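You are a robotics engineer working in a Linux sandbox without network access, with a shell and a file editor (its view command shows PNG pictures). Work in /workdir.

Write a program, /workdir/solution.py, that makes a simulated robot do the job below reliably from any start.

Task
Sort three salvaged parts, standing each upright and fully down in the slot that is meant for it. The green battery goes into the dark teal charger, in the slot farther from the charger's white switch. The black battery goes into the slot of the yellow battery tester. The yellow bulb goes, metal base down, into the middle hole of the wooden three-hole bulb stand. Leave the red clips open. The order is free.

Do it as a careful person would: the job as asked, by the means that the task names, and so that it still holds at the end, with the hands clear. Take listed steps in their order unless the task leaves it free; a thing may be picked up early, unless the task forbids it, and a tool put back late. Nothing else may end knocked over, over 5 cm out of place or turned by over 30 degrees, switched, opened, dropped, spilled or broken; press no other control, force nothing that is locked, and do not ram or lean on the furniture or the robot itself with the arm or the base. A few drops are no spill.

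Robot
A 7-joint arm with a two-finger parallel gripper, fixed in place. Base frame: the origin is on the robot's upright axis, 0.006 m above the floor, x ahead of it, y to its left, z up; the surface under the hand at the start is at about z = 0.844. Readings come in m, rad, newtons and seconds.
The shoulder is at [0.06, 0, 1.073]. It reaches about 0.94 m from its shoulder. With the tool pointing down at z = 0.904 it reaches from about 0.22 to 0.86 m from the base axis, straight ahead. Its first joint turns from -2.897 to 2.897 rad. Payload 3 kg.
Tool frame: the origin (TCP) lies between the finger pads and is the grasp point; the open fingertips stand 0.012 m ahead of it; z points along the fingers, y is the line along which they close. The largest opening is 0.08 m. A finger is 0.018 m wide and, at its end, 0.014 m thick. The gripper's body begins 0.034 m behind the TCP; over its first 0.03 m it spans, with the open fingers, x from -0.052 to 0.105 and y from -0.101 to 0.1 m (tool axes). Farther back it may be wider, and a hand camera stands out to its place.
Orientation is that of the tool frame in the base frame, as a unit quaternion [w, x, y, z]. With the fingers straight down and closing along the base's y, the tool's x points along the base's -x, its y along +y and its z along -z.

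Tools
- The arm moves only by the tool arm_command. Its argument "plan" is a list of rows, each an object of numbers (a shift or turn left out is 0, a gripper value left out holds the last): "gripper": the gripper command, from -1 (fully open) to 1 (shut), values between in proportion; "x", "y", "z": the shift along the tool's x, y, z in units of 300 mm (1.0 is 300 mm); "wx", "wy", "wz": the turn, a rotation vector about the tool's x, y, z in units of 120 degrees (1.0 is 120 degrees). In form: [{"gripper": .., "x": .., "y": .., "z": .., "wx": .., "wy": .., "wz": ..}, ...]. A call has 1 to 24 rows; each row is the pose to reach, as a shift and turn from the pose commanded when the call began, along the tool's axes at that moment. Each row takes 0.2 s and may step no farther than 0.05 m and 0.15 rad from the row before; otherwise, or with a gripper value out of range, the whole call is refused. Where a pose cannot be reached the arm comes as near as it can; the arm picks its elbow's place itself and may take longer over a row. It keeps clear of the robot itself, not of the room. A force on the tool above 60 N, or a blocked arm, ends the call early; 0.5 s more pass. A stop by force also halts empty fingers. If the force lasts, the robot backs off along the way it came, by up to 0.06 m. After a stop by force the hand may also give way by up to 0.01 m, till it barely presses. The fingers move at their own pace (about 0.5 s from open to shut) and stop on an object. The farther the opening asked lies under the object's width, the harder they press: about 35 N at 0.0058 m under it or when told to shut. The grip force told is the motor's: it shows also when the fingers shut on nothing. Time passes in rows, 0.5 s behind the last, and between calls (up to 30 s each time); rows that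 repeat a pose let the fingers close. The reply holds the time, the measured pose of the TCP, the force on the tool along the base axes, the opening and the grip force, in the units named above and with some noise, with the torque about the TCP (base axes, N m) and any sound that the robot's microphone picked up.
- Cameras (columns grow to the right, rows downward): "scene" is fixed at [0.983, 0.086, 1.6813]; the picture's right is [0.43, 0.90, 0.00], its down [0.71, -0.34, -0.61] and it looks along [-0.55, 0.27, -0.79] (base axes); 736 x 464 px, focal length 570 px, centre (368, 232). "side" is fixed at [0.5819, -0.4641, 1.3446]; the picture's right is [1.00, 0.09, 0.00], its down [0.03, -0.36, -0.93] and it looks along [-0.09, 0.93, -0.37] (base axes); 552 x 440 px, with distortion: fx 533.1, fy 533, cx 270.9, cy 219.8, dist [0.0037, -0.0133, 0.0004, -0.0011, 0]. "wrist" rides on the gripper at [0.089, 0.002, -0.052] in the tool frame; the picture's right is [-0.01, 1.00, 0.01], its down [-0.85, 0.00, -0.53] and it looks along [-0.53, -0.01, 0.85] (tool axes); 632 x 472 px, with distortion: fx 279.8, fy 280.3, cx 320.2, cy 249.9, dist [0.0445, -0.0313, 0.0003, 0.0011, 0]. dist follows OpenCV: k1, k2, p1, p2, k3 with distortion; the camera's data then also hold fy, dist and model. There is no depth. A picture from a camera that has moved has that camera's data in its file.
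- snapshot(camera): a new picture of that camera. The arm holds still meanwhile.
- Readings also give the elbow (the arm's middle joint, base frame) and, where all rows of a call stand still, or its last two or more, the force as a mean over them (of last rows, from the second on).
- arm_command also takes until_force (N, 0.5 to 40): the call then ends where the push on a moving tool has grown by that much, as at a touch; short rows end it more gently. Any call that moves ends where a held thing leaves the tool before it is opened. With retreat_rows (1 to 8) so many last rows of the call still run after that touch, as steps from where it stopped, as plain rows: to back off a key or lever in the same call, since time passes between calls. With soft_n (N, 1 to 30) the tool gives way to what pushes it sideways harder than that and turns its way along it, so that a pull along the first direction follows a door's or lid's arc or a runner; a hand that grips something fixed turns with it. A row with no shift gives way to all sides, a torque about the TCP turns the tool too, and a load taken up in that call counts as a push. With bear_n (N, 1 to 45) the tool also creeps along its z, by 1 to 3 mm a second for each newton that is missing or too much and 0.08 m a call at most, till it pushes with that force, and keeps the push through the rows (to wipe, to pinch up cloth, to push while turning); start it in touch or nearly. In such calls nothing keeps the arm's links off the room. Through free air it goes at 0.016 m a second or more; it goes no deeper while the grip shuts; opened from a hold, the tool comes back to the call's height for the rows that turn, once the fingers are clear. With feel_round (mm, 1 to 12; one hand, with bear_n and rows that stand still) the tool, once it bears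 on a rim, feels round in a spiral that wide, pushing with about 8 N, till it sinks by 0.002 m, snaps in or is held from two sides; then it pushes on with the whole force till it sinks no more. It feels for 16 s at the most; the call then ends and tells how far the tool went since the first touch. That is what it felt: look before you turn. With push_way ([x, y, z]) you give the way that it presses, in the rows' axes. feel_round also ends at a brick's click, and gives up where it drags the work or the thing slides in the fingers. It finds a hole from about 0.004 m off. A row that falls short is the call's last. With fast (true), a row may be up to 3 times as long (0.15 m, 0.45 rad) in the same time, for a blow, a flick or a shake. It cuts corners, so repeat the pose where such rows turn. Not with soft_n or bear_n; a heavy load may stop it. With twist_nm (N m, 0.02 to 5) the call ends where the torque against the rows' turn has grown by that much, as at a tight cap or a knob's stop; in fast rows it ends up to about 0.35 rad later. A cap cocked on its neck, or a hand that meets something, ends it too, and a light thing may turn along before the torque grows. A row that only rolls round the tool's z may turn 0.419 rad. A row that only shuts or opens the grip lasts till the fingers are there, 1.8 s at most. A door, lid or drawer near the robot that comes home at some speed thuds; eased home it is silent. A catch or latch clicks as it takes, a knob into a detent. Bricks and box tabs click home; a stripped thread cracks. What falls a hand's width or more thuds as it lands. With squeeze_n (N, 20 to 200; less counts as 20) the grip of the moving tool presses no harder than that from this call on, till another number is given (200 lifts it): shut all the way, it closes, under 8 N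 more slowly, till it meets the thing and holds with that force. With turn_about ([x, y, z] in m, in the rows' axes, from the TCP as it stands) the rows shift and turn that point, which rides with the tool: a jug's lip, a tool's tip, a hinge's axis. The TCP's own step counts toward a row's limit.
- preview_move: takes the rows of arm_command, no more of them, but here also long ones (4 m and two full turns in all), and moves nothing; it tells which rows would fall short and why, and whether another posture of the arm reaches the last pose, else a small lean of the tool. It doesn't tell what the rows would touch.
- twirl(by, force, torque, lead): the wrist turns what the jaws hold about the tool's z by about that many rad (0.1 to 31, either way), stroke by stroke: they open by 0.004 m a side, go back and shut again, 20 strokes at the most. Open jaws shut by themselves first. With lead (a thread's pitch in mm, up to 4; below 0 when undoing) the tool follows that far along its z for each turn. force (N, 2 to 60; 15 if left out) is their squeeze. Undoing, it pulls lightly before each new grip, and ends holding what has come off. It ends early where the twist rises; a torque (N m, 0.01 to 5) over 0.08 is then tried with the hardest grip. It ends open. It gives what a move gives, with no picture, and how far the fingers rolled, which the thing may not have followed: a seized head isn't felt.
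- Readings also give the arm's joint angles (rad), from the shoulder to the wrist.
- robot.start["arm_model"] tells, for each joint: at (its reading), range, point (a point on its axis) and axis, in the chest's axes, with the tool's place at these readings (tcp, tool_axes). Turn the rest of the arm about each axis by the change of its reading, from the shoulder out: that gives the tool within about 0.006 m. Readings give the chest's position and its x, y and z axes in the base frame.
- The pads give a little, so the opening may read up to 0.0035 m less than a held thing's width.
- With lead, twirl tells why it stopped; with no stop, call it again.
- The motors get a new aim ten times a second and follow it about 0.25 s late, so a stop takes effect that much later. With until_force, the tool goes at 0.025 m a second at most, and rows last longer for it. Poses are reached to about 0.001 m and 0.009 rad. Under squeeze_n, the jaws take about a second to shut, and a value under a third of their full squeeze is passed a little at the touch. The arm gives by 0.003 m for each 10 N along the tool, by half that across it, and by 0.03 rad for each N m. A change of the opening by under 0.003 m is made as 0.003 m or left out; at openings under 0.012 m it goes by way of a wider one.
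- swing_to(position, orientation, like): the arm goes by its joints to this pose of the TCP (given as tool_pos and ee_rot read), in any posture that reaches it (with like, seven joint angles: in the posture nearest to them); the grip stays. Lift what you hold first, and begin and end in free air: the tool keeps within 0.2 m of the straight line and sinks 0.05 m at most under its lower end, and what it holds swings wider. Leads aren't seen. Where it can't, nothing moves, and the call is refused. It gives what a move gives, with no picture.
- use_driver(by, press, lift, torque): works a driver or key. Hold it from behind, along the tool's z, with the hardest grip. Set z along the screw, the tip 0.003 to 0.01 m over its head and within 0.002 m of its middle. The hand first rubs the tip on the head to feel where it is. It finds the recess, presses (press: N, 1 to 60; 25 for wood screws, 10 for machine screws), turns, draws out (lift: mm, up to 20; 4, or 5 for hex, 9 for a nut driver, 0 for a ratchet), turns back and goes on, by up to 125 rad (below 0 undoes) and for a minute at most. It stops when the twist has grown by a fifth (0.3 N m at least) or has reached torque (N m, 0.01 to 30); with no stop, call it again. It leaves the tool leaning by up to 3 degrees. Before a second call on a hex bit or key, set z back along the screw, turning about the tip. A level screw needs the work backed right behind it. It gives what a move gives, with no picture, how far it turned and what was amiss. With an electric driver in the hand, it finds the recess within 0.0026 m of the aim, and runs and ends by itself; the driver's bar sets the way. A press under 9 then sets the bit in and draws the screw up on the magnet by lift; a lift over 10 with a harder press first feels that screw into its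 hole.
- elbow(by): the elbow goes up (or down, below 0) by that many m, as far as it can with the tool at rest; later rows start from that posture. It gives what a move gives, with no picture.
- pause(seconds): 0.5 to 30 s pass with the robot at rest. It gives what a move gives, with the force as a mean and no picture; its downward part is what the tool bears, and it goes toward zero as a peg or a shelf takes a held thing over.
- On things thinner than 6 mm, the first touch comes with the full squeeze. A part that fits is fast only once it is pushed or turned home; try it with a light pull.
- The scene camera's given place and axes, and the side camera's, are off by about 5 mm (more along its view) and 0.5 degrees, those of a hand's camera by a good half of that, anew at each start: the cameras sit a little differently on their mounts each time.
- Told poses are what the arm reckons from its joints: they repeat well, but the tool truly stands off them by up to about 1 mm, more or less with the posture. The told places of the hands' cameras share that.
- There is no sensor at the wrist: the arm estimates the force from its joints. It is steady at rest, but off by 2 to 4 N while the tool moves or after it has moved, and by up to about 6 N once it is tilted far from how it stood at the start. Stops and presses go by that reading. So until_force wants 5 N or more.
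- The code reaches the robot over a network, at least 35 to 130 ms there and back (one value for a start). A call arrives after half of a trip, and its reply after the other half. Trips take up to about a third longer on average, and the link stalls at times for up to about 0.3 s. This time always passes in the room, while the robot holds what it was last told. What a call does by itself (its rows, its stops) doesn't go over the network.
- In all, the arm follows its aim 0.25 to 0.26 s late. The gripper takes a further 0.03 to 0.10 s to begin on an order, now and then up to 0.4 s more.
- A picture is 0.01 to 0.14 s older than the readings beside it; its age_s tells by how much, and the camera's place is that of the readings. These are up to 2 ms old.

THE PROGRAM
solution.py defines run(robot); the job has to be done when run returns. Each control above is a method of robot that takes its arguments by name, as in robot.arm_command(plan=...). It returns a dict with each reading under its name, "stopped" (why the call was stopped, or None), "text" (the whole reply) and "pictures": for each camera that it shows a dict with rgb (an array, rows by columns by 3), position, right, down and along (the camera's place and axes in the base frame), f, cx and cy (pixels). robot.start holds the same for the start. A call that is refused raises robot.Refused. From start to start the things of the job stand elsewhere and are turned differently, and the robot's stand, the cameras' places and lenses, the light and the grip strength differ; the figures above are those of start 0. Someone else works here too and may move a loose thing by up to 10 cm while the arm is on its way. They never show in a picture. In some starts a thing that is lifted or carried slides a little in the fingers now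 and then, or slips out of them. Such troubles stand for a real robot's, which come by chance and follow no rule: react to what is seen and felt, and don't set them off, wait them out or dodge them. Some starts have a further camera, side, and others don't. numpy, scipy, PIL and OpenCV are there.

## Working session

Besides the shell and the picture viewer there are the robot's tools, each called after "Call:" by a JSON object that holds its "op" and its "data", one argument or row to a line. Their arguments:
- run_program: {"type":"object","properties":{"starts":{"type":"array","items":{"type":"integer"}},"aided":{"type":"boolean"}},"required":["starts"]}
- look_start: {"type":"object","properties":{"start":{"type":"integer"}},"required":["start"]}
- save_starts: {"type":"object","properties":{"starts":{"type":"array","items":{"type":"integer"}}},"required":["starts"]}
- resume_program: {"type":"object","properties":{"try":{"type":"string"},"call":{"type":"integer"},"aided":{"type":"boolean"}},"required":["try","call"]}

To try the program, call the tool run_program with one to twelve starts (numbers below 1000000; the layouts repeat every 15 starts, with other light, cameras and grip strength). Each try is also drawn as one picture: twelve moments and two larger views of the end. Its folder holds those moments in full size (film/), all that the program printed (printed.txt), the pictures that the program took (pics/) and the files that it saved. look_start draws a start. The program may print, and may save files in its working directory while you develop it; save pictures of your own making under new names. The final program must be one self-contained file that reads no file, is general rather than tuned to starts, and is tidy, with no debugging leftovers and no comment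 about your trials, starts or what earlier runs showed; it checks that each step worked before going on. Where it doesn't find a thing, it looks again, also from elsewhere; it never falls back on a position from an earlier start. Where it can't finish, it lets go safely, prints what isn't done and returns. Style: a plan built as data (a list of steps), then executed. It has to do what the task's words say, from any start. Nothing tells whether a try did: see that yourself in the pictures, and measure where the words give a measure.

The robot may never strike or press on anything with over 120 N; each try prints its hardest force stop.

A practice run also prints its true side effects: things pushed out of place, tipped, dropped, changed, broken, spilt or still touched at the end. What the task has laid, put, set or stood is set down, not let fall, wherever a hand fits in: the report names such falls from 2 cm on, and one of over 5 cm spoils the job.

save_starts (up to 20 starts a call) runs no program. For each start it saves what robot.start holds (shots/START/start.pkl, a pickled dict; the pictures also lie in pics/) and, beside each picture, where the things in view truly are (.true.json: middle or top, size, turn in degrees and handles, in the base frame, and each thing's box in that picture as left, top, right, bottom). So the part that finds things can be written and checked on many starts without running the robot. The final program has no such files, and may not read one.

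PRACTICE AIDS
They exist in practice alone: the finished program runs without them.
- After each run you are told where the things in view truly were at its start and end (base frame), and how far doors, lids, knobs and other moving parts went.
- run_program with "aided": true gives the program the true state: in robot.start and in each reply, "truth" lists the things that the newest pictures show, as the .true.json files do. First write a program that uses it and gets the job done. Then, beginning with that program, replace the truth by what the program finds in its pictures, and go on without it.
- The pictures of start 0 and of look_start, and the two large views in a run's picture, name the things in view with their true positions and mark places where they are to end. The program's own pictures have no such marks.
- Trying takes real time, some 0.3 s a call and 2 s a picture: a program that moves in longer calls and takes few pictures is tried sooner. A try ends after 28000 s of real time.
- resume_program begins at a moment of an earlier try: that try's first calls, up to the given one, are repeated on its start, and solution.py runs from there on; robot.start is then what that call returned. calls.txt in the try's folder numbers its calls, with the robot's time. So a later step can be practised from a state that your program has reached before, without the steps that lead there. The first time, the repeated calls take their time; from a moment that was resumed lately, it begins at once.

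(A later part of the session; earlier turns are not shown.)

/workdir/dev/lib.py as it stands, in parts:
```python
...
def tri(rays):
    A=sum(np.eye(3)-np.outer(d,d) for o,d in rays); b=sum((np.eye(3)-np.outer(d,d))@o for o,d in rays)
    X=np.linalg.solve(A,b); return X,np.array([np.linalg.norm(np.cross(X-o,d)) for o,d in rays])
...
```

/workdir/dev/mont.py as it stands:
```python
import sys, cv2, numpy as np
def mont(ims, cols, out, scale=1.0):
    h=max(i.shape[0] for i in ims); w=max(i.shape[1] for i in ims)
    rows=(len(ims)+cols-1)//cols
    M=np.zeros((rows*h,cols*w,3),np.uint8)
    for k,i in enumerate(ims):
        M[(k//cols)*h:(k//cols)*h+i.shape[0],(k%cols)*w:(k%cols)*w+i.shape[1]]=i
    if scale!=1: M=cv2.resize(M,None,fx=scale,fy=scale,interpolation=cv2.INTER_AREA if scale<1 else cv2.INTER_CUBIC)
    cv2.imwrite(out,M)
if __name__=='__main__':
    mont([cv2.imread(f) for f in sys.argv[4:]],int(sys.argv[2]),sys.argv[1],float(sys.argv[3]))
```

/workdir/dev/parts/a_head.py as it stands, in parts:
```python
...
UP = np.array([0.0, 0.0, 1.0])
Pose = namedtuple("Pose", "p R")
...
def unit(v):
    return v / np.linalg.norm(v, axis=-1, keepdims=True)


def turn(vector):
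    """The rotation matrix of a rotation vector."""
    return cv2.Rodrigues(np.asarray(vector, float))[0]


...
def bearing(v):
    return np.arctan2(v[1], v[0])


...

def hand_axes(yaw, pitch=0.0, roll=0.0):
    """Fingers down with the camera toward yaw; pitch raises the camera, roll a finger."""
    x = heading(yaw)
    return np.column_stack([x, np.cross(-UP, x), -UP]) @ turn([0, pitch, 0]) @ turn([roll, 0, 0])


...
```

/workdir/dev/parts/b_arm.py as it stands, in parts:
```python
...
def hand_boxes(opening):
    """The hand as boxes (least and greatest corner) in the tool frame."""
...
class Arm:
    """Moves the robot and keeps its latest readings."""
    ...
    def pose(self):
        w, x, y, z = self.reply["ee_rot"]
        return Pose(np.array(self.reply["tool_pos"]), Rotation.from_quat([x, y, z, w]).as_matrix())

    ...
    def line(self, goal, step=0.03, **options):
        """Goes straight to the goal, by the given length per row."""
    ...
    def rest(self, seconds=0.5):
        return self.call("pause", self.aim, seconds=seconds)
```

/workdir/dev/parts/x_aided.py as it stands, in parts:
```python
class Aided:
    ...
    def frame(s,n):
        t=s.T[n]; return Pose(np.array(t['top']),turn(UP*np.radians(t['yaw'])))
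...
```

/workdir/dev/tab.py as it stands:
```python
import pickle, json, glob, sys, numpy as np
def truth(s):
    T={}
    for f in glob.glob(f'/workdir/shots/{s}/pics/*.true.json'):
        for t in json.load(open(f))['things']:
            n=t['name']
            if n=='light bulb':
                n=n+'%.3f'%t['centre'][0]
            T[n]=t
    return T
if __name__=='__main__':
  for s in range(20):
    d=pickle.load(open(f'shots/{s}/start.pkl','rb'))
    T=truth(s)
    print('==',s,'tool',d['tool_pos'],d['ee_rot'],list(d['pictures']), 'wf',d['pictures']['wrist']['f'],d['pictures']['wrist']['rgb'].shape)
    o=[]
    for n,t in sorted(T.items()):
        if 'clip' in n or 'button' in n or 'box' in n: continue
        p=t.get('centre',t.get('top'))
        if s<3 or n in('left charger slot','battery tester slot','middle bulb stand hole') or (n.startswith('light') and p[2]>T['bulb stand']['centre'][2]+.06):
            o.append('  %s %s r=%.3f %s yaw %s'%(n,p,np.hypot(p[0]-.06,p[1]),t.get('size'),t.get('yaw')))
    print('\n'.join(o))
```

```bash
cd /workdir/runs; grep -H MOVED 006_*/notes.txt | grep -E "batter|bulb|charger" | cut -c1-170; for s in 5 6; do grep -B3 -A16 "left the tool" 006_start$s/notes.txt | head -22| cut -c1-200 | sed 's/  */ /g' | grep -v -E "chest|elbow|joint"; done; for s in 1 2 3 4 7 8 9 10 11 12; do echo "== $s"; grep inhand 006_start$s/notes.txt | sed 's/  */ /g; s/inhand//; s/ w .*//; s/tilt /t/' | tr '\n' ' '; echo; grep -h -E "short by|pitch" 006_start$s/notes.txt | tr '\n' ' '; echo; done
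```

```text
006_start1/notes.txt:[50] MOVED alkaline battery [0.589, 0.37, 0.967] [0.589, 0.37, 0.887] 0 -31.0 -31.0
006_start2/notes.txt:[50] MOVED alkaline battery [0.359, 0.588, 0.963] [0.324, 0.563, 0.865] 90 -138.0 -27.0
006_start4/notes.txt:[50] MOVED alkaline battery [0.547, 0.161, 0.959] [0.537, 0.198, 0.861] 90 81.0 179.0
006_start6/notes.txt:[37] MOVED alkaline battery [0.559, 0.332, 0.956] [0.559, 0.331, 0.876] 0 104.0 105.0
006_start7/notes.txt:[33] MOVED rechargeable battery [0.653, -0.171, 0.965] [0.773, -0.386, 0.915] 0 95.0 96.0
006_start7/notes.txt:[51] MOVED alkaline battery [0.531, -0.179, 0.965] [0.523, -0.222, 0.866] 90 24.0 -16.0
006_start8/notes.txt:[50] MOVED alkaline battery [0.514, 0.236, 0.969] [0.514, 0.237, 0.889] 0 -87.0 -87.0
[18] desc t 23.3 err [0.2 0.3 0. ] [ 1. -4. 2.] F [ 0.2 -0.7 2.9] q [-0.44 0.16 -0.03 2.41 -1.07 0.46 -1.28] w 0.0401 0.0 
[20] shut t 24.6 err [0.1 0.3 0.1] [ 1. -4. 2.] F [ 0. -0.9 2.8] q [-0.44 0.16 -0.03 2.41 -1.07 0.46 -1.28] w 0.0136 46.5 
[21] inhand [-6.5 0.2 16. ] tilt 0 w 0.0136
[22] lift t 25.8 err [0. 0. 0.] [0. 0. 0.] F [ 0.2 -0.2 1.1] q [-0.44 -0.03 -0. 2.42 -0.83 0.57 -1.53] w 0.0 35.2 stopped in row 3: the held thing left the tool; the commanded pose is now the mea
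[22] time_s: 25.8
tool_pos: [0.5238, -0.2499, 0.9838]
ee_rot: [0.162, 0.746, -0.614, 0.201]
wrist_force: [0.2, -0.2, 1.1]
moment: [0.16, -0.06, -0.35]
gripper_width: 0.0
gripper_force: 35.2
stopped in row 3: the held thing left the tool; the commanded pose is now the measured one
[24] inhand [-46.8 -0.4 85.8] tilt 0 w 0.0
[25] inhand [-46.8 -0.4 85.8] tilt 0 w 0.0
[28] swing t 34.4 err [-0.1 -0.6 -0.6] [ 3. 2. -4.] F [1. 0.4 0.5] q [-1.24 0.68 -0.03 1.12 0.37 1.08 0.26] w 0.0799 0.1 
[28] wanted [-1.27 0.67 0.01 1.13 0.34 1.07 0.26]
[30] swing t 40.1 err [ 0. 0.3 -0.3] [ 1. 3. -2.] F [0.7 0.7 1.5] q [-1.15 0.41 0. 1.74 -0.31 0.3 -3.26] w 0.0799 0.1 
[8] desc t 10.5 err [ 0.1 0. -0.1] [ 2. -0. -4.] F [-0.2 0.2 0.7] q [ 0.54 0.51 -0.04 1.81 -0.42 1.06 -0.85] w 0.0401 0.0 
[10] shut t 12.0 err [-0. 0. 0.1] [ 2. -0. -4.] F [-0.2 0. 0.7] q [ 0.54 0.51 -0.04 1.81 -0.42 1.06 -0.85] w 0.0137 36.2 
[11] inhand [-4.5 0. 16.8] tilt 0 w 0.0137
[12] lift t 13.3 err [0. 0. 0.] [0. 0. 0.] F [-0.7 0. 0.8] q [ 0.53 0.39 -0.03 1.78 -0.4 1.2 -0.91] w 0.0 27.8 stopped in row 3: the held thing left the tool; the commanded pose is now the mea
[12] time_s: 13.3
tool_pos: [0.6205, 0.2386, 0.9737]
ee_rot: [0.149, 0.701, -0.68, 0.155]
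wrist_force: [-0.7, 0.0, 0.8]
moment: [0.14, -0.03, -0.17]
gripper_width: 0.0
gripper_force: 27.8
stopped in row 3: the held thing left the tool; the commanded pose is now the measured one
[14] inhand [-38.7 -0.4 89.8] tilt 0 w 0.0
[15] inhand [-38.7 -0.4 89.8] tilt 0 w 0.0
[17] alkaline battery pitch 45.0
[18] swing t 20.8 err [-0.1 -0.3 0.5] [-4. 1. -1.] F [ 0.6 -1.3 -0.8] q [ 0.58 0.11 0.01 2.16 -0.01 0.73 0.01] w 0.0796 0.1 
[18] wanted [0.59 0.11 0. 2.16 0. 0.72 0. ]
== 1
[11]  [-5.1 0.4 16.2] t0 [13]  [-5.1 -0.3 15.7] t0 [15]  [-5.2 0.1 16.2] t0 [17]  [-5.6 -0.3 15.8] t0 [20]  [-5.5 0. 15.3] t0 [21]  [-5.5 0. 15.3] t0 [23]  [-5.6 -0. 15.8] t0 [41]  [-5. 0.1 16.8] t0 [43]  [-6.3 -0.4 16.3] t0 [45]  [-5.3 -0. 16.6] t0 [46]  [-5.3 -0. 16.6] t0 
[0] rechargeable battery pitch 25.0 [22] short by [ 0.4924 -0.0257  0.7   ] [30] alkaline battery pitch 25.0 
== 2
[11]  [-8. 0.3 15.8] t0 [13]  [-8.5 -0.4 14.8] t0 [15]  [-8.1 0.1 14.8] t1 [17]  [-8.8 0.1 15.5] t1 [20]  [-7.8 0.1 14.8] t1 [21]  [-7.8 0.1 14.8] t1 [23]  [-8.1 0.1 15.4] t1 [41]  [-5.6 0. 16.1] t0 [43]  [-5.8 -0.3 16.2] t0 [45]  [-5.7 -0. 16.4] t0 [46]  [-5.7 -0. 16.4] t0 
[0] rechargeable battery pitch 35.0 [22] short by [-0.1617 -0.1137  4.3   ] [30] alkaline battery pitch 25.0 
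== 3
[11]  [-5.4 0.4 16.6] t0 [13]  [-5.4 0.9 16.7] t0 [16]  [-5.8 0.9 16.5] t0 [18]  [-5.2 0.1 16.9] t0 [21]  [-6.4 1.3 16.7] t0 [22]  [-6.4 1.3 16.7] t0 [24]  [-5.7 1.1 16.3] t0 [42]  [-4.8 0.4 16.2] t0 [44]  [-5.5 0.5 15.3] t0 [48]  [-5.5 0.6 16. ] t0 [50]  [-6.5 0.7 15.8] t0 [53]  [-5.9 0. 16.2] t0 [54]  [-5.9 0. 16.2] t0 [56]  [-5.8 0.4 15.7] t0 
[0] rechargeable battery pitch 25.0 [23] short by [0.3 0.1 0.2] [31] alkaline battery pitch 25.0 [55] short by [ 0.5487 -0.4501 -0.3   ] 
== 4
[11]  [-5. 0.4 16.2] t0 [13]  [-5.9 0.2 15.7] t0 [15]  [-6.1 0.5 15.8] t0 [17]  [-5.5 0.1 15.5] t0 [20]  [-5.5 0. 16. ] t0 [21]  [-5.5 0. 16. ] t0 [23]  [-5.5 0.9 15.9] t0 [41]  [-5.5 0.5 16.3] t0 [43]  [-6. -0.1 15.5] t0 [45]  [-6. -0. 15.5] t0 [46]  [-6. -0. 15.5] t0 
[0] rechargeable battery pitch 25.0 [22] short by [ 0.1973  0.9047 -0.3   ] [30] alkaline battery pitch 25.0 
== 7
[11]  [-5.1 -0.3 16.3] t0 [13]  [-4.8 -0.5 15.5] t0 [42]  [-10.7 0.1 13.3] t0 [44]  [-10.8 -0.1 13.9] t1 [46]  [-10.5 0.2 13.6] t1 [47]  [-10.5 0.2 13.6] t1 
[0] rechargeable battery pitch 25.0 [23] short by [ 0.3893 -0.4387  0.6   ] [31] alkaline battery pitch 45.0 
== 8
[11]  [-4.9 -0.6 16.7] t1 [13]  [-5. -0. 16.8] t1 [15]  [-5. -0.5 17.3] t1 [17]  [-5. -0.1 16.9] t1 [20]  [-4.6 1.2 17.6] t1 [21]  [-5.1 1.2 18.5] t1 [23]  [-5. 0.3 16.8] t1 [41]  [-10.4 0.6 13.6] t0 [43]  [-10.1 0.4 14. ] t0 [45]  [-10.2 0.7 14. ] t0 [46]  [-10.2 0.7 14. ] t0 
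[0] rechargeable battery pitch 25.0 [22] short by [0.3851 0.2437 1.3   ] [30] alkaline battery pitch 45.0 
== 9
[11]  [-5.4 -0.1 16. ] t0 [13]  [-5.2 -0.4 15.8] t0 [15]  [-5.1 0.1 15.8] t0 [17]  [-4.8 -0. 16.6] t0 [20]  [-5. -0.1 16.8] t0 [21]  [-5. -0.1 16.8] t0 [23]  [-4.9 0.2 16.3] t0 [41]  [-4.9 0.3 15.9] t0 [43]  [-5.1 -0.3 15.9] t0 [47]  [-4.5 -0.4 16.4] t0 [49]  [-4.5 -0.2 15.8] t0 [52]  [-4.6 -0.2 16.2] t0 [53]  [-4.6 -0.2 16.2] t0 [55]  [-4.7 -0.6 15.9] t0 [74]  [ 0.1 -10.3 24. ] t1 [75]  [ 0.1 -10.3 24. ] t1 [77]  [ 0. -10.5 23.9] t1 [79]  [ -0.7 -10.4 23.6] t1 [81]  [ -0.6 -10.7 23.5] t27 [83]  [ -0.2 -11.2 23. ] t26 [85]  [ 0.3 -10.6 23.8] t1 [87]  [ -0.1 -10.8 23.6] t1 [88]  [ -0.1 -10.8 23.6] t1 [90]  [ -0.1 -11. 23.3] t1 
[0] rechargeable battery pitch 25.0 [22] short by [-0.4457 -0.1414 -0.1   ] [30] alkaline battery pitch 25.0 [54] short by [ 0.2036  0.2973 -0.6   ] [89] short by [0.4135 0.4183 1.127 ] 
== 10
[11]  [-5.3 -0.1 16.2] t0 [13]  [-5.3 -0.3 15.9] t0 [15]  [-4.9 0.8 15.6] t0 [17]  [-5.9 0.3 16.5] t0 [20]  [-6.7 0.5 17.2] t0 [21]  [-6.7 0.5 17.2] t0 [23]  [-6. 0.8 15.9] t0 [41]  [-5.4 0.2 16. ] t0 [43]  [-4.1 -0.1 15.5] t0 [46]  [-5.7 0.2 15.3] t0 [48]  [-5.7 0.3 15.4] t0 [51]  [-5.5 0.4 14.8] t0 [52]  [-5.5 0.4 14.8] t0 [54]  [-5.5 0.5 15.6] t0 
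[0] rechargeable battery pitch 25.0 [22] short by [-0.2027 -0.3047  0.    ] [30] alkaline battery pitch 25.0 [53] short by [ 0.2754 -0.4871 -0.5   ] 
== 11
[11]  [-5. 0.4 16.1] t0 [13]  [-5. -0.1 15.7] t0 [15]  [-4.5 0.5 16. ] t0 [17]  [-6.4 -0.2 17.1] t0 [20]  [-5.5 0.2 16.1] t0 [21]  [-4.6 0.3 16.5] t0 [23]  [-4.6 -0. 16.5] t0 [41]  [-10.7 0.5 13.3] t0 [43]  [-10.9 -0.1 13. ] t0 [46]  [-10.7 -0.2 13.2] t0 [48]  [-10.6 -0.2 13.1] t0 [49]  [-10.6 -0.2 13.1] t0 
[0] rechargeable battery pitch 25.0 [22] short by [ 0.1997 -0.0651 -0.1   ] [30] alkaline battery pitch 45.0 
== 12
[11]  [-4.9 -0.1 16.3] t0 [13]  [-5. -0.7 16.1] t0 [16]  [-4.1 -0. 16.2] t0 [18]  [-4.4 -0.6 16.4] t0 [21]  [-5. -0.9 16.3] t1 [22]  [-5. -0.9 16.3] t1 [24]  [-4.7 -0.9 16.6] t1 [42]  [-5.5 -0.9 16.5] t0 [44]  [-5.3 -0.4 16.9] t0 [48]  [-4.7 -0.6 16.9] t1 [50]  [-4.8 -1.3 16.2] t1 [53]  [-4.8 -1.1 16.1] t1 [54]  [-4.8 -1.1 16.1] t1 [56]  [-5.2 -1.3 16.4] t1 
[0] rechargeable battery pitch 25.0 [23] short by [0.3924 0.0743 0.1   ] [31] alkaline battery pitch 25.0 [55] short by [-0.0195 -0.3217  0.1   ] 
```

```bash
cd /workdir/dev/parts; cat a_head.py b_arm.py - > ../../solution.py <<'E'
def run(robot):
    import pickle
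    a=Arm.__new__(Arm); a.robot=robot; a.reply=robot.start; a.aim=a.pose
    z0=.888+.042
    def show(t,s=None):
        b=[x for x in robot.snapshot(camera='wrist')['truth'] if x['name']=='rechargeable battery'][0]
        print(t,'dz %.1f'%((a.pose.p[2]-z0)*1e3),a.force,a.reply['moment'],b['foot_top_z'],b['tilt'],s or '')
    P=a.pose
    show('start')
    for dz in(8,6,5,4,3,2,1,0,-1,-2,-3,-4,-6,-2,0):
        s=a.line(Pose(np.r_[P.p[:2],z0+dz*1e-3],P.R),.004); a.rest(); show(dz,s)
    s=a.line(Pose(np.r_[P.p[:2],z0-.012],P.R),.002,until_force=30); show('uf',s); print(a.reply['text'])
E
grep -E "^\[2[0-5]\]" ../../runs/006_start2/notes.txt | cut -c1-400
```

```text
[20]    inhand [-7.8  0.1 14.8] tilt 1 w 0.0132
[21]    inhand [-7.8  0.1 14.8] tilt 1 w 0.0132
[22] down t 21.5 err [0. 0. 0.] [0. 0. 0.] F [ 1.7 -1.4  2.5] q [ 1.12  1.06  0.06  0.96 -0.41  0.56 -2.56] w 0.0132 59.6 stopped in row 10: the force on the tool changed by as much as was asked; the commanded pose now lies on the row's line, as far along as the tool got 
[22] short by [-0.1617 -0.1137  4.3   ]
[23]    inhand [-8.1  0.1 15.4] tilt 1 w 0.0132
[24] rest t 22.6 err [0. 0. 0.] [0. 0. 0.] F [ 1.5 -0.9  2. ] q [ 1.12  1.06  0.06  0.96 -0.41  0.56 -2.56] w 0.0132 59.7  
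[25] open t 23.7 err [0. 0. 0.] [0. 0. 0.] F [ 1.5 -0.8  1.8] q [ 1.12  1.06  0.06  0.96 -0.41  0.56 -2.56] w 0.0403 0.2  
```

Call:
{"op": "resume_program", "data": {
  "try": "runs/006_start2",
  "call": 19,
  "aided": true
}}

```text
start 2: the program ran to its end; ended at 51 s after 48 calls; force stops 0; side effects: cell green is still touched; picture: runs/007_start2/film.png
truly, at the start (base frame, m): rechargeable battery middle [0.298, 0.562, 0.883], turned -74.0 degrees; left charger slot top [0.432, 0.803, 0.888], turned -42.0 degrees; alkaline battery middle [0.359, 0.588, 0.883], turned -137.0 degrees; battery tester slot top [0.369, 0.321, 0.882], turned -31.0 degrees; light bulb middle [0.717, 0.544, 0.947], turned -42.0 degrees; middle bulb stand hole top [0.479, 0.433, 0.865], turned -48.0 degrees; battery tester clip middle [0.38, 0.34, 0.95], turned to 100.0 degrees (shut 0.0, open 100.0); light bulb middle [0.523, 0.384, 0.919], turned -48.0 degrees; game disc middle [0.615, 0.284, 0.876], turned -42.0 degrees; disc rest middle [0.615, 0.284, 0.865], turned -42.0 degrees; battery tester button middle [0.33, 0.256, 0.885], slid to -0.0 (shut 0.0, open 0.003); battery tester middle [0.351, 0.29, 0.893], turned -31.0 degrees; game disc middle [0.73, 0.18, 0.876], turned 8.0 degrees; disc rest middle [0.73, 0.18, 0.865], turned -42.0 degrees; light bulb middle [0.434, 0.482, 0.919], turned -48.0 degrees; bulb stand middle [0.479, 0.433, 0.871], turned -48.0 degrees
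truly, at the end (base frame, m): rechargeable battery middle [0.432, 0.803, 0.913], turned -74.0 degrees; left charger slot top [0.432, 0.803, 0.888], turned -42.0 degrees; alkaline battery middle [0.359, 0.588, 0.883], turned -137.0 degrees; battery tester slot top [0.369, 0.321, 0.882], turned -31.0 degrees; light bulb middle [0.717, 0.544, 0.947], turned -42.0 degrees; middle bulb stand hole top [0.479, 0.433, 0.865], turned -48.0 degrees; left charger clip middle [0.447, 0.819, 0.956], turned to 100.0 degrees (shut 0.0, open 100.0); right charger clip middle [0.476, 0.792, 0.956], turned to 100.0 degrees (shut 0.0, open 100.0); battery charger middle [0.452, 0.758, 0.896], turned -42.0 degrees; battery charger switch middle [0.497, 0.733, 0.894], turned to -12.0 degrees (shut -12.0, open 12.0); battery charger cord middle [0.521, 0.889, 0.889]; used battery box middle [0.3, 0.74, 0.89], turned -42.0 degrees; battery charger plug middle [0.535, 0.938, 1.014], turned -42.0 degrees; cabinet foot middle [0.53, 0.809, 1.179], turned 6.0 degrees; battery tray middle [0.269, 0.596, 0.864], turned -36.0 degrees; blue cabinet drawer in the fifth row and first col middle [0.562, 0.823, 1.186], slid to 0.0 (shut 0.0, open 0.095)
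truly, parts that move: battery tester clip turns from 0 (shut) to 100 (open) degrees: 100 at the start, 100 to 100 on the way, 100 at the end; battery tester button slides from 0 (shut) to 3 (open) mm: -0 at the start, -0 to -0 on the way, -0 at the end; battery charger switch turns from -12 (shut) to 12 (open) degrees: -12 at the start, -12 to -12 on the way, -12 at the end; right charger clip turns from 0 (shut) to 100 (open) degrees: 100 at the start, 100 to 100 on the way, 100 at the end; left charger clip turns from 0 (shut) to 100 (open) degrees: 100 at the start, 100 to 100 on the way, 100 at the end; top left bench drawer slides from 0 (shut) to 560 (open) mm: 0 at the start, 0 to 0 on the way, 0 at the end; blue cabinet drawer in the fifth row and first col slides from 0 (shut) to 95 (open) mm: 0 at the start, 0 to 0 on the way, 0 at the end
start dz 30.7 [ 1.1 -0.6 -0.8] [0.14, -0.12, 0.14] [0.918, 0.969] 1 
8 dz 8.0 [ 1.8 -1.1  1.2] [-0.04, 0.07, 0.18] [0.895, 0.946] 1 
6 dz 5.6 [ 1.7 -1.1  1.3] [-0.01, 0.03, 0.27] [0.893, 0.944] 1 
5 dz 5.0 [ 2.1 -0.8  4. ] [-0.05, 0.05, 0.3] [0.892, 0.943] 1 
4 dz 5.0 [ 1.8 -1.3  5.3] [-0.03, 0.03, 0.29] [0.892, 0.943] 1 
3 dz 5.0 [ 1.7 -1.2  6.4] [-0.08, 0.03, 0.29] [0.892, 0.943] 1 
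2 dz 5.0 [ 1.8 -2.   7.8] [-0.06, 0.05, 0.3] [0.892, 0.943] 1 
1 dz 5.0 [ 1.5 -2.4  9.2] [-0.09, 0.04, 0.31] [0.892, 0.943] 1 
0 dz 5.0 [ 1.5 -2.6 10.1] [-0.09, 0.03, 0.31] [0.892, 0.943] 1 
-1 dz 5.0 [ 1.3 -2.9 11.3] [-0.11, 0.04, 0.29] [0.892, 0.943] 1 
-2 dz 4.9 [ 1.5 -3.3 12.8] [-0.11, 0.08, 0.3] [0.892, 0.943] 1 
-3 dz 4.9 [ 1.2 -3.9 13.9] [-0.1, 0.06, 0.31] [0.892, 0.943] 1 
-4 dz 4.9 [ 1.  -4.3 15.1] [-0.1, 0.05, 0.31] [0.892, 0.943] 1 
-6 dz 4.9 [ 0.9 -4.9 17.7] [-0.14, 0.08, 0.29] [0.892, 0.943] 1 
-2 dz 4.8 [ 1.4 -3.3 12.7] [-0.07, 0.05, 0.3] [0.892, 0.943] 1 
0 dz 4.8 [ 1.5 -2.8 10.3] [-0.02, 0.03, 0.3] [0.892, 0.943] 1 
uf dz 0.6 [ 1.2 -5.4 19.9] [-0.05, 0.09, 0.35] [0.888, 0.939] 1 
time_s: 50.7
tool_pos: [0.4311, 0.8014, 0.9306]
ee_rot: [-0.126, 0.869, 0.388, 0.279]
wrist_force: [1.2, -5.4, 19.9]
moment: [-0.05, 0.09, 0.35]
gripper_width: 0.0132
gripper_force: 60.3
joint angles: [1.119, 1.068, 0.052, 0.965, -0.419, 0.541, -2.553]
elbow: [0.1939, 0.287, 1.153]
joints allow a turn about the tool's z of: [5.061, -1.222]
chest position: [-0.0002, -0.0007, 1.073]
chest axes: [[1.0, 0.0, 0.0003], [0.0, 1.0, 0.0006], [-0.0003, -0.0006, 1.0]]
```

```bash
cd /workdir/dev; grep -h "down t" ../runs/006_start2/notes.txt | cut -c130-500; cat > parts/c_view.py <<'E'
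# ---------------------------------------------------------------- cameras

class View:
    """One picture with its camera; a wrist picture also knows the tool's pose."""

    def __init__(self, picture, tool=None, opening=None):
        self.rgb = np.ascontiguousarray(picture["rgb"], dtype=np.uint8)
        self.size = np.array(self.rgb.shape[1::-1])
        self.focal = np.array([picture["f"], picture.get("fy", picture["f"])])
        self.centre = np.array([picture["cx"], picture["cy"]]) - PIXEL_SHIFT
        self.dist = np.array(picture.get("dist", np.zeros(5)), float)
        axes = np.column_stack([picture["right"], picture["down"], picture["along"]])
        self.told = self.camera = Pose(np.array(picture["position"], float), axes)
        self.tool, self.opening = tool, opening

    def correct(self, mount):
        """Applies a shift and a turn, both in the camera's axes, to its told place."""
        self.camera = Pose(self.told.p + self.told.R @ mount[:3], self.told.R @ turn(mount[3:]))

    def project(self, points):
        """Pixels of points in the base frame; far off the picture where they cannot be seen."""
        local = (points - self.camera.p) @ self.camera.R
        depth = np.maximum(local[..., 2], 1e-6)
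        x, y = local[..., 0] / depth, local[..., 1] / depth
        k1, k2, p1, p2, k3 = self.dist
        r2 = np.minimum(x * x + y * y, 9.0)
        radial = 1 + r2 * (k1 + r2 * (k2 + r2 * k3))
        bent = np.stack([x * radial + 2 * p1 * x * y + p2 * (r2 + 2 * x * x),
                         y * radial + 2 * p2 * x * y + p1 * (r2 + 2 * y * y)], axis=-1)
        sane = (r2 < 4.0) & (1 + r2 * (3 * k1 + r2 * (5 * k2 + r2 * 7 * k3)) > 0.6)
        return np.where(sane[..., None], bent * self.focal + self.centre, -1e3)

    def undistort(self, pixels):
        """Directions, in the camera's axes, of the rays through the pixels."""
        bent = (np.reshape(pixels, (-1, 1, 2)) - self.centre) / self.focal
        flat = cv2.undistortPointsIter(bent, np.eye(3), self.dist, None, None, (cv2.TERM_CRITERIA_COUNT, 20, 0))
        return unit(np.column_stack([flat[:, 0], np.ones(len(flat))]))

    def shows(self, pixels, border=3):
        return np.all((pixels >= border) & (pixels <= self.size - 1 - border), axis=-1)


E
cat > data.py <<'E'
import pickle, cv2, numpy as np, sys
from mont import mont
np.set_printoptions(precision=2,suppress=True,linewidth=200)
def code(*names):
    return '\n'.join(open('/workdir/dev/parts/%s.py'%n).read() for n in names)
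def load(run):
    """yields (call, camera, picture, last readings, truth)"""
    L=pickle.load(open(f'/workdir/runs/{run}/log.pkl','rb')); out=[]; last=None
    for i,(n,kw,r) in enumerate(L):
        if 'tool_pos' in r: last=r
        for c,p in r.get('pictures',{}).items():
            p=dict(p); p['rgb']=cv2.imdecode(p['rgb'],1); out.append((i,c,p,last,r.get('truth')))
    return out
def toolpose(r):
    from scipy.spatial.transform import Rotation
    w,x,y,z=r['ee_rot']; return np.array(r['tool_pos']),Rotation.from_quat([x,y,z,w]).as_matrix()
E
cat > ba.py <<'E'
from data import *
PIXEL_SHIFT=0.0
exec(code('a_head','b_arm','c_view'))
import time
def feats(v):
    g=cv2.cvtColor(v.rgb,cv2.COLOR_RGB2GRAY)
    k,d=cv2.SIFT_create(800,contrastThreshold=.02,enable_precise_upscale=True).detectAndCompute(g,None)
    px=np.array([a.pt for a in k]); r=v.undistort(px); ok=r[:,2]>.6
    return r[ok],d[ok]
def epi(a,b,ra,rb):
    A=ra@a.camera.R.T; B=rb@b.camera.R.T; t=b.camera.p-a.camera.p
    na=np.cross(t,A); nb=np.cross(t,B)
    return (na*B).sum(1)/np.sqrt((na**2).sum(1)+(nb**2).sum(1))
def calib(V):
    F=[feats(v) for v in V]; P=[]
    for v in V: v.correct(np.zeros(6))
    for i,j in itertools.combinations(range(len(V)),2):
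        if np.linalg.norm(V[i].camera.p-V[j].camera.p)<.04: continue
        m=[(a.queryIdx,a.trainIdx) for a,b in cv2.BFMatcher().knnMatch(F[i][1],F[j][1],k=2) if a.distance<.75*b.distance]
        if len(m)<5: continue
        m=np.array(m); ra,rb=F[i][0][m[:,0]],F[j][0][m[:,1]]
        ok=(np.abs(epi(V[i],V[j],ra,rb))<.03)&(np.linalg.norm(ra-rb,axis=1)>.02)
        if ok.sum()>4: P.append((V[i],V[j],ra[ok],rb[ok]))
    def res(x):
        for v in V: v.correct(x*1e-3)
        return np.r_[np.concatenate([epi(*p) for p in P])*500,x/[3,3,3,5,5,5]*.5]
    x=np.zeros(6)
    for sc in(5,1): x=least_squares(res,x,loss='cauchy',f_scale=sc).x
    r=res(x); return x,len(r),np.median(np.abs(r))/2
if __name__=='__main__':
  for run in ['005_start0']+['006_start%d'%s for s in(3,4,9,10,12)]:
    V=[View(p) for i,c,p,l,t in load(run) if c=='wrist']
    print(run,len(V))
    for sub in(V,V[::2],V[1::2],V[:4]):
        t=time.time(); print('  ',*calib(sub),'%.1fs'%(time.time()-t))
E
python3 ba.py
```

```text
 in row 10: the force on the tool changed by as much as was asked; the commanded pose now lies on the row's line, as far along as the tool got 
005_start0 42
   [-1.17  0.58  2.34 -2.76 -3.45  4.86] 3467 0.5799914132421778 10.4s
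   [-1.51  0.97  2.57 -2.61 -3.07  5.27] 757 0.462689691689854 3.5s
   [-1.08  0.39  0.39 -4.21 -4.    4.55] 763 0.7113248379299152 3.6s
   [  0.69   2.88   1.92   0.44 -10.75  11.57] 44 0.3975144306000702 0.4s
006_start3 30
   [-1.08 -1.74  1.43 -1.81  4.7  -0.84] 2802 0.5284343631373354 6.7s
   [-0.65 -1.82  1.   -2.04  2.87 -1.32] 661 0.4625024259194691 2.0s
   [-1.59 -2.11  3.   -2.27  6.57 -1.09] 585 0.626093069403772 2.7s
   [ 1.61  4.72  4.15  0.32 -1.36 16.5 ] 32 0.5448341809050512 0.5s
006_start4 24
   [-0.22 -0.69  2.82 -3.21  2.41 -1.44] 1859 0.43858966768172936 4.3s
   [ 0.32 -0.17  1.99 -1.47  3.35 -4.78] 403 0.46387070212394194 1.9s
   [-0.01 -0.    3.5  -2.6   2.13  1.08] 438 0.38359012525850505 1.8s
   [ -1.04  -2.69   2.16 -15.14  -1.41  18.93] 59 0.4326138789092196 0.5s
006_start9 42
   [ 0.06 -0.49 -0.34 -0.69 -1.62 -2.02] 4174 0.3846665614138449 8.0s
   [ 0.31 -0.52 -0.13 -0.22 -2.03 -1.72] 810 0.39210895660827916 2.4s
   [ 0.16 -0.87  0.46 -0.74 -2.49 -2.4 ] 954 0.44517150172303477 3.3s
   [-1.89 -0.13 -2.79 -0.7   1.97 -5.02] 44 0.41818853441990744 0.5s
006_start10 30
   [ 0.08  0.55 -0.96 -1.65  7.4  -6.3 ] 2152 0.2682216712831291 4.1s
   [ 0.37  0.72 -0.4  -0.43  6.42 -6.41] 465 0.2554126495484546 1.5s
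   [-0.79 -1.24  1.07 -0.75  8.35 -7.02] 484 0.24974369745300623 1.7s
   [ 0.87  1.66 -3.37  1.55  6.19 -2.72] 79 0.36820238301886954 0.5s
006_start12 30
   [ 0.72 -0.97  3.26 -1.97  2.68  2.87] 2285 0.5360692325720012 5.8s
   [ 1.53 -1.45 -0.   -2.83 -0.07  2.96] 520 0.4884171951393293 2.3s
   [-0.8  -0.77  3.69 -6.62 10.78  4.  ] 455 0.8045790744648671 2.6s
   [ 1.94  0.29  0.82 -0.57  1.16 -0.7 ] 30 0.14842555508705618 0.5s
```

```bash
cd /workdir/dev; cat > t1.py <<'E'
from data import *
PIXEL_SHIFT=0.0
exec(code('a_head','b_arm','c_view'))
D={i:(p,l) for i,c,p,l,t in load('006_start9') if c=='wrist'}
ims=[]
for i,X,n in((0,(0,-.05,-.005),110),(0,(0,.05,-.005),110),(13,(0,0,0.005),140),(17,(0.02,0,0.04),220),(20,(0,0,0.01),180),(79,(0,0,0.01),300)):
    p,l=D[i]; v=View(p); P,R=toolpose(l); u=v.project(R@X+P).round()
    ims.append(cv2.resize(cv2.getRectSubPix(v.rgb,(n,n),tuple(u-.5))[...,::-1],(440,440),interpolation=cv2.INTER_CUBIC)); print(u-n/2,440/n)
mont(ims,3,'m1.png')
E
python3 t1.py
```

```text
[115. 342.] 4.0
[406. 317.] 4.0
[243. 284.] 3.142857142857143
[195. 146.] 2.0
[222. 252.] 2.4444444444444446
[162. 191.] 1.4666666666666666
```

View /workdir/dev/m1.png

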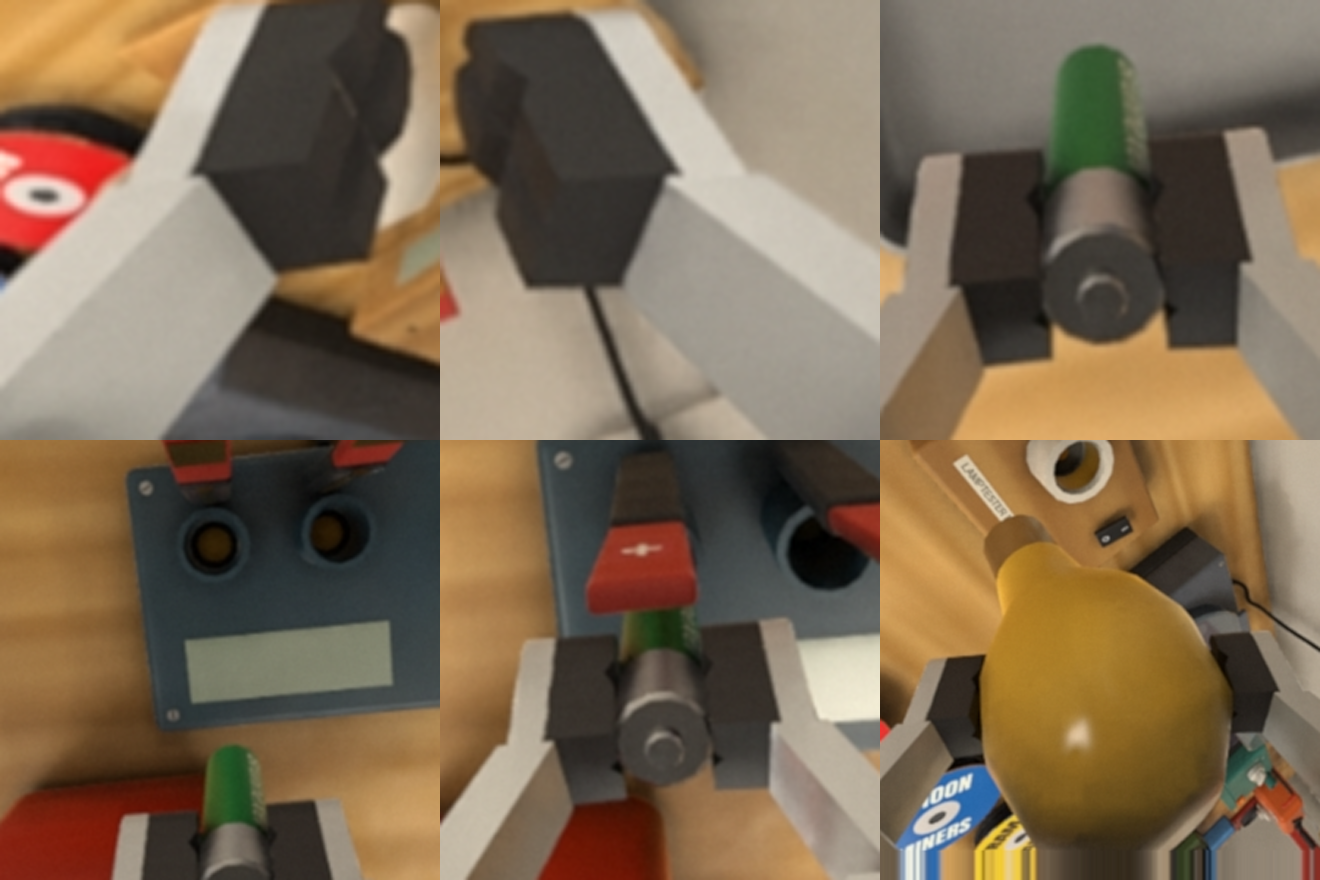

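```bash
cd /workdir/dev; python3 -c "
from tab import truth
import collections
S=collections.defaultdict(set)
for s in range(40):
  for n,t in truth(s).items():
    if 'size' in t: S[t['name']].add(tuple(t['size']))
print({k:v for k,v in S.items() if len(v)>1}, len(S))"
cat > parts/d_edges.py <<'E'
# ---------------------------------------------------------------- fitting shapes to edges
# An edge sample is a row: point (3), direction along the edge (3), direction outward (3),
# and the change of colour to expect on the way out (3; zero where it is unknown).

ANY = np.zeros(3)
LIGHTER = unit(np.ones(3))
DARKER = -LIGHTER


def samples(points, along, outward, change):
    return np.hstack(np.broadcast_arrays(points, along, outward, change))


def straight_edge(a, b, outward, change, count):
    return samples(np.linspace(a, b, count + 2)[1:-1], unit(np.subtract(b, a)), np.array(outward, float), change)


def rectangle_edges(left, right, front, back, height, change, gap=0.004):
    corners = np.array([(left, front, height), (right, front, height), (right, back, height), (left, back, height)])
    return np.vstack([straight_edge(a, b, unit(np.cross(b - a, UP)), change, round(np.linalg.norm(b - a) / gap) - 1)
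                      for a, b in zip(corners, np.roll(corners, -1, axis=0))])


def ring_edges(centre, radius, change, count=32):
    angles = np.arange(count) * 2 * np.pi / count
    outward = np.column_stack([np.cos(angles), np.sin(angles), np.zeros(count)])
    return samples(centre + radius * outward, np.cross(UP, outward), outward, change)


def facing(edges, eye):
    """Tells which samples have their outer side toward the eye."""
    return np.sum((eye - edges[:, :3]) * edges[:, 6:9], axis=1) > 0


def outline_edges(heights, radii, slopes, eye, change=ANY):
    """The outline, as the eye sees it, of a body turned about the z axis."""
    heights, radii, slopes = np.broadcast_arrays(heights, radii, slopes)
    cosine = (radii + slopes * (eye[2] - heights)) / max(np.hypot(*eye[:2]), 1e-6)
    seen = np.abs(cosine) < 1
    half = np.arccos(cosine[seen])
    angles = bearing(eye) + np.r_[half, -half]
    heights, radii, slopes = (np.tile(v[seen], 2)[:, None] for v in (heights, radii, slopes))
    radial = np.column_stack([np.cos(angles), np.sin(angles), np.zeros(len(angles))])
    points, outward = radii * radial + heights * UP, unit(radial - slopes * UP)
    return samples(points, unit(np.cross(outward, eye - points)), outward, change)


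def ball_edges(centre, radius, eye, count=48):
    """The outline of a ball as the eye sees it."""
    ahead = unit(eye - centre)
    across = unit(np.cross(ahead, np.eye(3)[np.argmin(np.abs(ahead))]))
    angles = np.arange(count)[:, None] * 2 * np.pi / count
    sine = min(radius / np.linalg.norm(eye - centre), 0.99)
    around = np.cos(angles) * across + np.sin(angles) * np.cross(ahead, across)
    outward = sine * ahead + np.sqrt(1 - sine ** 2) * around
    return samples(centre + radius * outward, np.cross(ahead, around), outward, ANY)


def behind_spheres(eye, points, spheres):
    rays = points - eye
    reach = np.clip((spheres[:, :3] - eye) @ rays.T / np.sum(rays ** 2, axis=1), 0, 1)
    miss = np.linalg.norm(eye + reach[..., None] * rays - spheres[:, None, :3], axis=2)
    return np.any(miss < spheres[:, 3:], axis=0)


def behind_hand(eye, points, tool, opening):
    """Tells which points the hand's body or fingers hide from the eye."""
    origin, rays = (eye - tool.p) @ tool.R, (points - eye) @ tool.R + 1e-12
    hidden = np.zeros(points.shape[:-1], bool)
    for box in np.delete(hand_boxes(opening), [3, 4], axis=0):
        a, b = (box[0] - 0.001 - origin) / rays, (box[1] + 0.001 - origin) / rays
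        enter, leave = np.minimum(a, b).max(axis=-1), np.maximum(a, b).min(axis=-1)
        hidden |= (enter < leave) & (enter > 0) & (enter < 1)
    return hidden


class Fit:
    """A shape whose pose is fitted to the edges in some views.

    slack holds how far the pose may be off, in three shifts and three turns along the shape's
    own axes. The pose of a shape that rides with the hand is in the tool frame."""

    def __init__(self, edges, pose, slack, views, screens=np.zeros((0, 4)), rides=False, weight=1.0):
        self.edges, self.guess, self.views, self.screens = edges, pose, views, screens
        self.slack, self.rides, self.weight = np.array(slack, float), rides, weight
        self.free = self.slack > 0
        self.pose, self.sights = pose, []

    def move(self, amounts):
        change = np.zeros(6)
        change[self.free] = amounts * self.slack[self.free]
        self.pose = Pose(self.guess.p + self.guess.R @ change[:3], self.guess.R @ turn(change[3:]))

    def pose_in(self, view):
        return compose(view.tool, self.pose) if self.rides else self.pose

    def expected(self, view):
        """The visible samples, their pixels and their outward directions in the picture."""
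        pose, eye = self.pose_in(view), view.camera.p
        edges = self.edges((eye - pose.p) @ pose.R, view)
        points = edges[:, :3] @ pose.R.T + pose.p
        seen = view.shows(view.project(points)) & ~behind_spheres(eye, points, self.screens)
        if view.tool and self.free.any():
            seen &= ~behind_hand(eye, points, view.tool, view.opening)
        edges, points = edges[seen], points[seen]
        pixels = view.project(points)
        along, outward = (view.project(points + 1e-4 * edges[:, k:k + 3] @ pose.R.T) - pixels for k in (3, 6))
        normals = unit(along[:, ::-1] * [1, -1] + 1e-12)
        return edges, pixels, normals * np.where(np.sum(normals * outward, axis=1) < 0, -1, 1)[:, None]

    def search(self, reach):
        """Finds, in each view, the edge that belongs to each sample, within reach pixels."""
        self.sights = []
        offsets = np.arange(-reach - 3, reach + 3.01, 0.5)
        for view in self.views:
            edges, pixels, normals = self.expected(view)
            if len(edges) < 8:
                continue
            colours = view.colours(pixels[:, None] + offsets[:, None] * normals[:, None])
            slope = 2 * ndimage.gaussian_filter1d(colours, 1.2, axis=1, order=1)
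            change = edges[:, None, 9:]
            strength = np.where(change.any(axis=2), np.sum(slope * change, axis=2), np.linalg.norm(slope, axis=2))
            strength = np.maximum(strength, 0)
            rows = np.arange(len(edges))
            # The whole shape is slid to its best place first, so that samples agree on their edges.
            slides = np.array(list(itertools.product(np.arange(-reach, reach + 1), repeat=2)))
            slides = slides[np.linalg.norm(slides, axis=1) <= reach] @ normals.T
            scores = np.sqrt(strength)[rows, np.rint(2 * (slides - offsets[0])).astype(int)].sum(axis=1)
            away = offsets[1:-1] - slides[np.argmax(scores)][:, None]
            before, here, after = strength[:, :-2], strength[:, 1:-1], strength[:, 2:]
            merit = here * np.exp(-away ** 2 / 6) * ((here > before) & (here >= after) & (np.abs(away) < 3))
            best = np.argmax(merit, axis=1)
            before, here, after = before[rows, best], here[rows, best], after[rows, best]
            found = offsets[best + 1] + np.clip(0.25 * (after - before) / (2 * here - before - after + 1e-9), -0.5, 0.5)
            trust = np.clip((here - 1.5) / 5, 0, 1) * (merit[rows, best] > 0)
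            self.sights.append((view, edges[:, :3], normals, np.sum(pixels * normals, axis=1) + found, trust))

    def misses(self):
        """For each view, how many pixels each sample lies off its edge, and the edge's trust."""
        for view, points, normals, found, trust in self.sights:
            pose = self.pose_in(view)
            yield np.sum(view.project(points @ pose.R.T + pose.p) * normals, axis=1) - found, trust

    def support(self):
        """The share of the samples that lie on an edge."""
        hits = [(np.abs(miss) < 1.0) & (trust > 0.1) for miss, trust in self.misses()]
        return np.concatenate(hits).mean() if hits else 0.0


def adjust(fits, reaches=(5, 2, 0, 0), mount=None):
    """Fits shapes to their views; with a mount, the wrist camera's place is fitted along."""
    movers = fits + ([mount] if mount else [])
    ends = np.cumsum([mover.free.sum() for mover in movers])

    def residuals(amounts):
        for mover, part in zip(movers, np.split(amounts, ends)):
            mover.move(part)
        return np.concatenate([amounts] + [
            fit.weight * np.sign(miss) * np.sqrt(trust * np.log1p((miss / spread) ** 2))
            for fit in fits for miss, trust in fit.misses()])

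    amounts = np.zeros(ends[-1])
    for reach in reaches:
        spread = 0.6 + 0.4 * reach
        for fit in fits:
            fit.search(reach)
        amounts = least_squares(residuals, amounts, diff_step=None, xtol=1e-4, ftol=1e-4, max_nfev=15).x
        residuals(amounts)


class Mount:
    """How the wrist camera truly sits, against its told place."""

    SLACK = np.array([0.002, 0.002, 0.003, 0.005, 0.005, 0.005])
    free = SLACK > 0

    def __init__(self):
        self.error, self.views = np.zeros(6), []

    def move(self, amounts):
        self.error = amounts * self.SLACK
        for view in self.views:
            view.correct(self.error)


E
python3 - <<'E'
s=open('parts/a_head.py').read()
s=s.replace('''def hand_axes(''','''def compose(outer, inner):
    return Pose(outer.p + outer.R @ inner.p, outer.R @ inner.R)


def invert(pose):
    return Pose(-pose.R.T @ pose.p, pose.R.T)


def hand_axes(''')
open('parts/a_head.py','w').write(s)
s=open('parts/c_view.py').read()
s=s.replace('''    def shows(''','''    def colours(self, pixels):
        """The picture's colours at a table of pixels."""
        return cv2.remap(self.smooth, pixels.astype(np.float32), None, cv2.INTER_CUBIC, borderMode=cv2.BORDER_REPLICATE)

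    def shows(''').replace('''        self.size =''','''        self.smooth = cv2.GaussianBlur(self.rgb.astype(np.float32), (0, 0), 0.6)
        self.size =''')
open('parts/c_view.py','w').write(s)
E
cat > t2.py <<'E'
from data import *
PIXEL_SHIFT=0.0
exec(code('a_head','b_arm','c_view'))
D={i:(p,l) for i,c,p,l,t in load('006_start9') if c=='wrist'}
def r(i,o,s,uv,side):
    p,l=D[i]; v=View(p); v.correct(np.array([0.06,-0.49,-0.34,-0.69,-1.62,-2.02])*1e-3); P,R=toolpose(l)
    d=R.T@v.camera.R@v.undistort(np.array(o)+(np.array(uv)+.5)/s-.5)[0]; e=R.T@(v.camera.p-P); m=np.array([1,side,1])
    return e*m-[0,l['gripper_width']/2,0],d*m
from lib import tri
for n,a,b,c,d in(('tip outer',(257,6),(585,15),(962,154),(1226,130)),('back outer',(197,173),(678,173),(950,283),(1251,260)),('back low outer',(278,272),(621,287),(982,364),(1236,346)),('back low inner',(365,258),(528,287),(1052,357),(1168,349)),('finger tip out',(214,8),(640,13),(922,158),(1265,127)),('knee',(132,180),(746,168),(908,288),(1295,262))):
    X,e=tri([r(0,(115,342),4,a,-1),r(0,(406,317),4,np.array(b)-[440,0],1),r(13,(243,284),440/140,np.array(c)-[880,0],-1),r(13,(243,284),440/140,np.array(d)-[880,0],1)])
    print(n,X*1e3,e*1e3)
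E
python3 t2.py
```

```text
{'used battery box': {(0.084, 0.07, 0.073), (0.084, 0.071, 0.073), (0.09, 0.079, 0.068), (0.091, 0.076, 0.071), (0.093, 0.073, 0.071), (0.096, 0.069, 0.073), (0.085, 0.077, 0.073), (0.094, 0.075, 0.068), (0.086, 0.073, 0.072), (0.092, 0.077, 0.071)}, 'disc rest': {(0.1, 0.1, 0.021), (0.093, 0.093, 0.021), (0.095, 0.095, 0.021), (0.097, 0.097, 0.021), (0.097, 0.097, 0.022), (0.098, 0.098, 0.022), (0.094, 0.094, 0.02), (0.099, 0.099, 0.022), (0.099, 0.099, 0.021)}} 17
tip outer [9.6258 9.349  8.9764] [0.3362 0.2417 0.1744 0.3465]
back outer [ 8.5516  9.252  -5.3628] [0.253  0.2765 0.0535 0.124 ]
back low outer [-8.0426  8.0042 -5.7974] [0.2478 0.1612 0.2448 0.1437]
back low inner [-7.6413  0.0253 -5.717 ] [0.1704 0.1413 0.0294 0.1547]
finger tip out [ 8.6492 14.3853  9.7109] [0.1691 0.2227 0.072  0.2717]
knee [10.4154 13.2705 -6.4947] [0.3255 0.4693 0.1661 0.4576]
```

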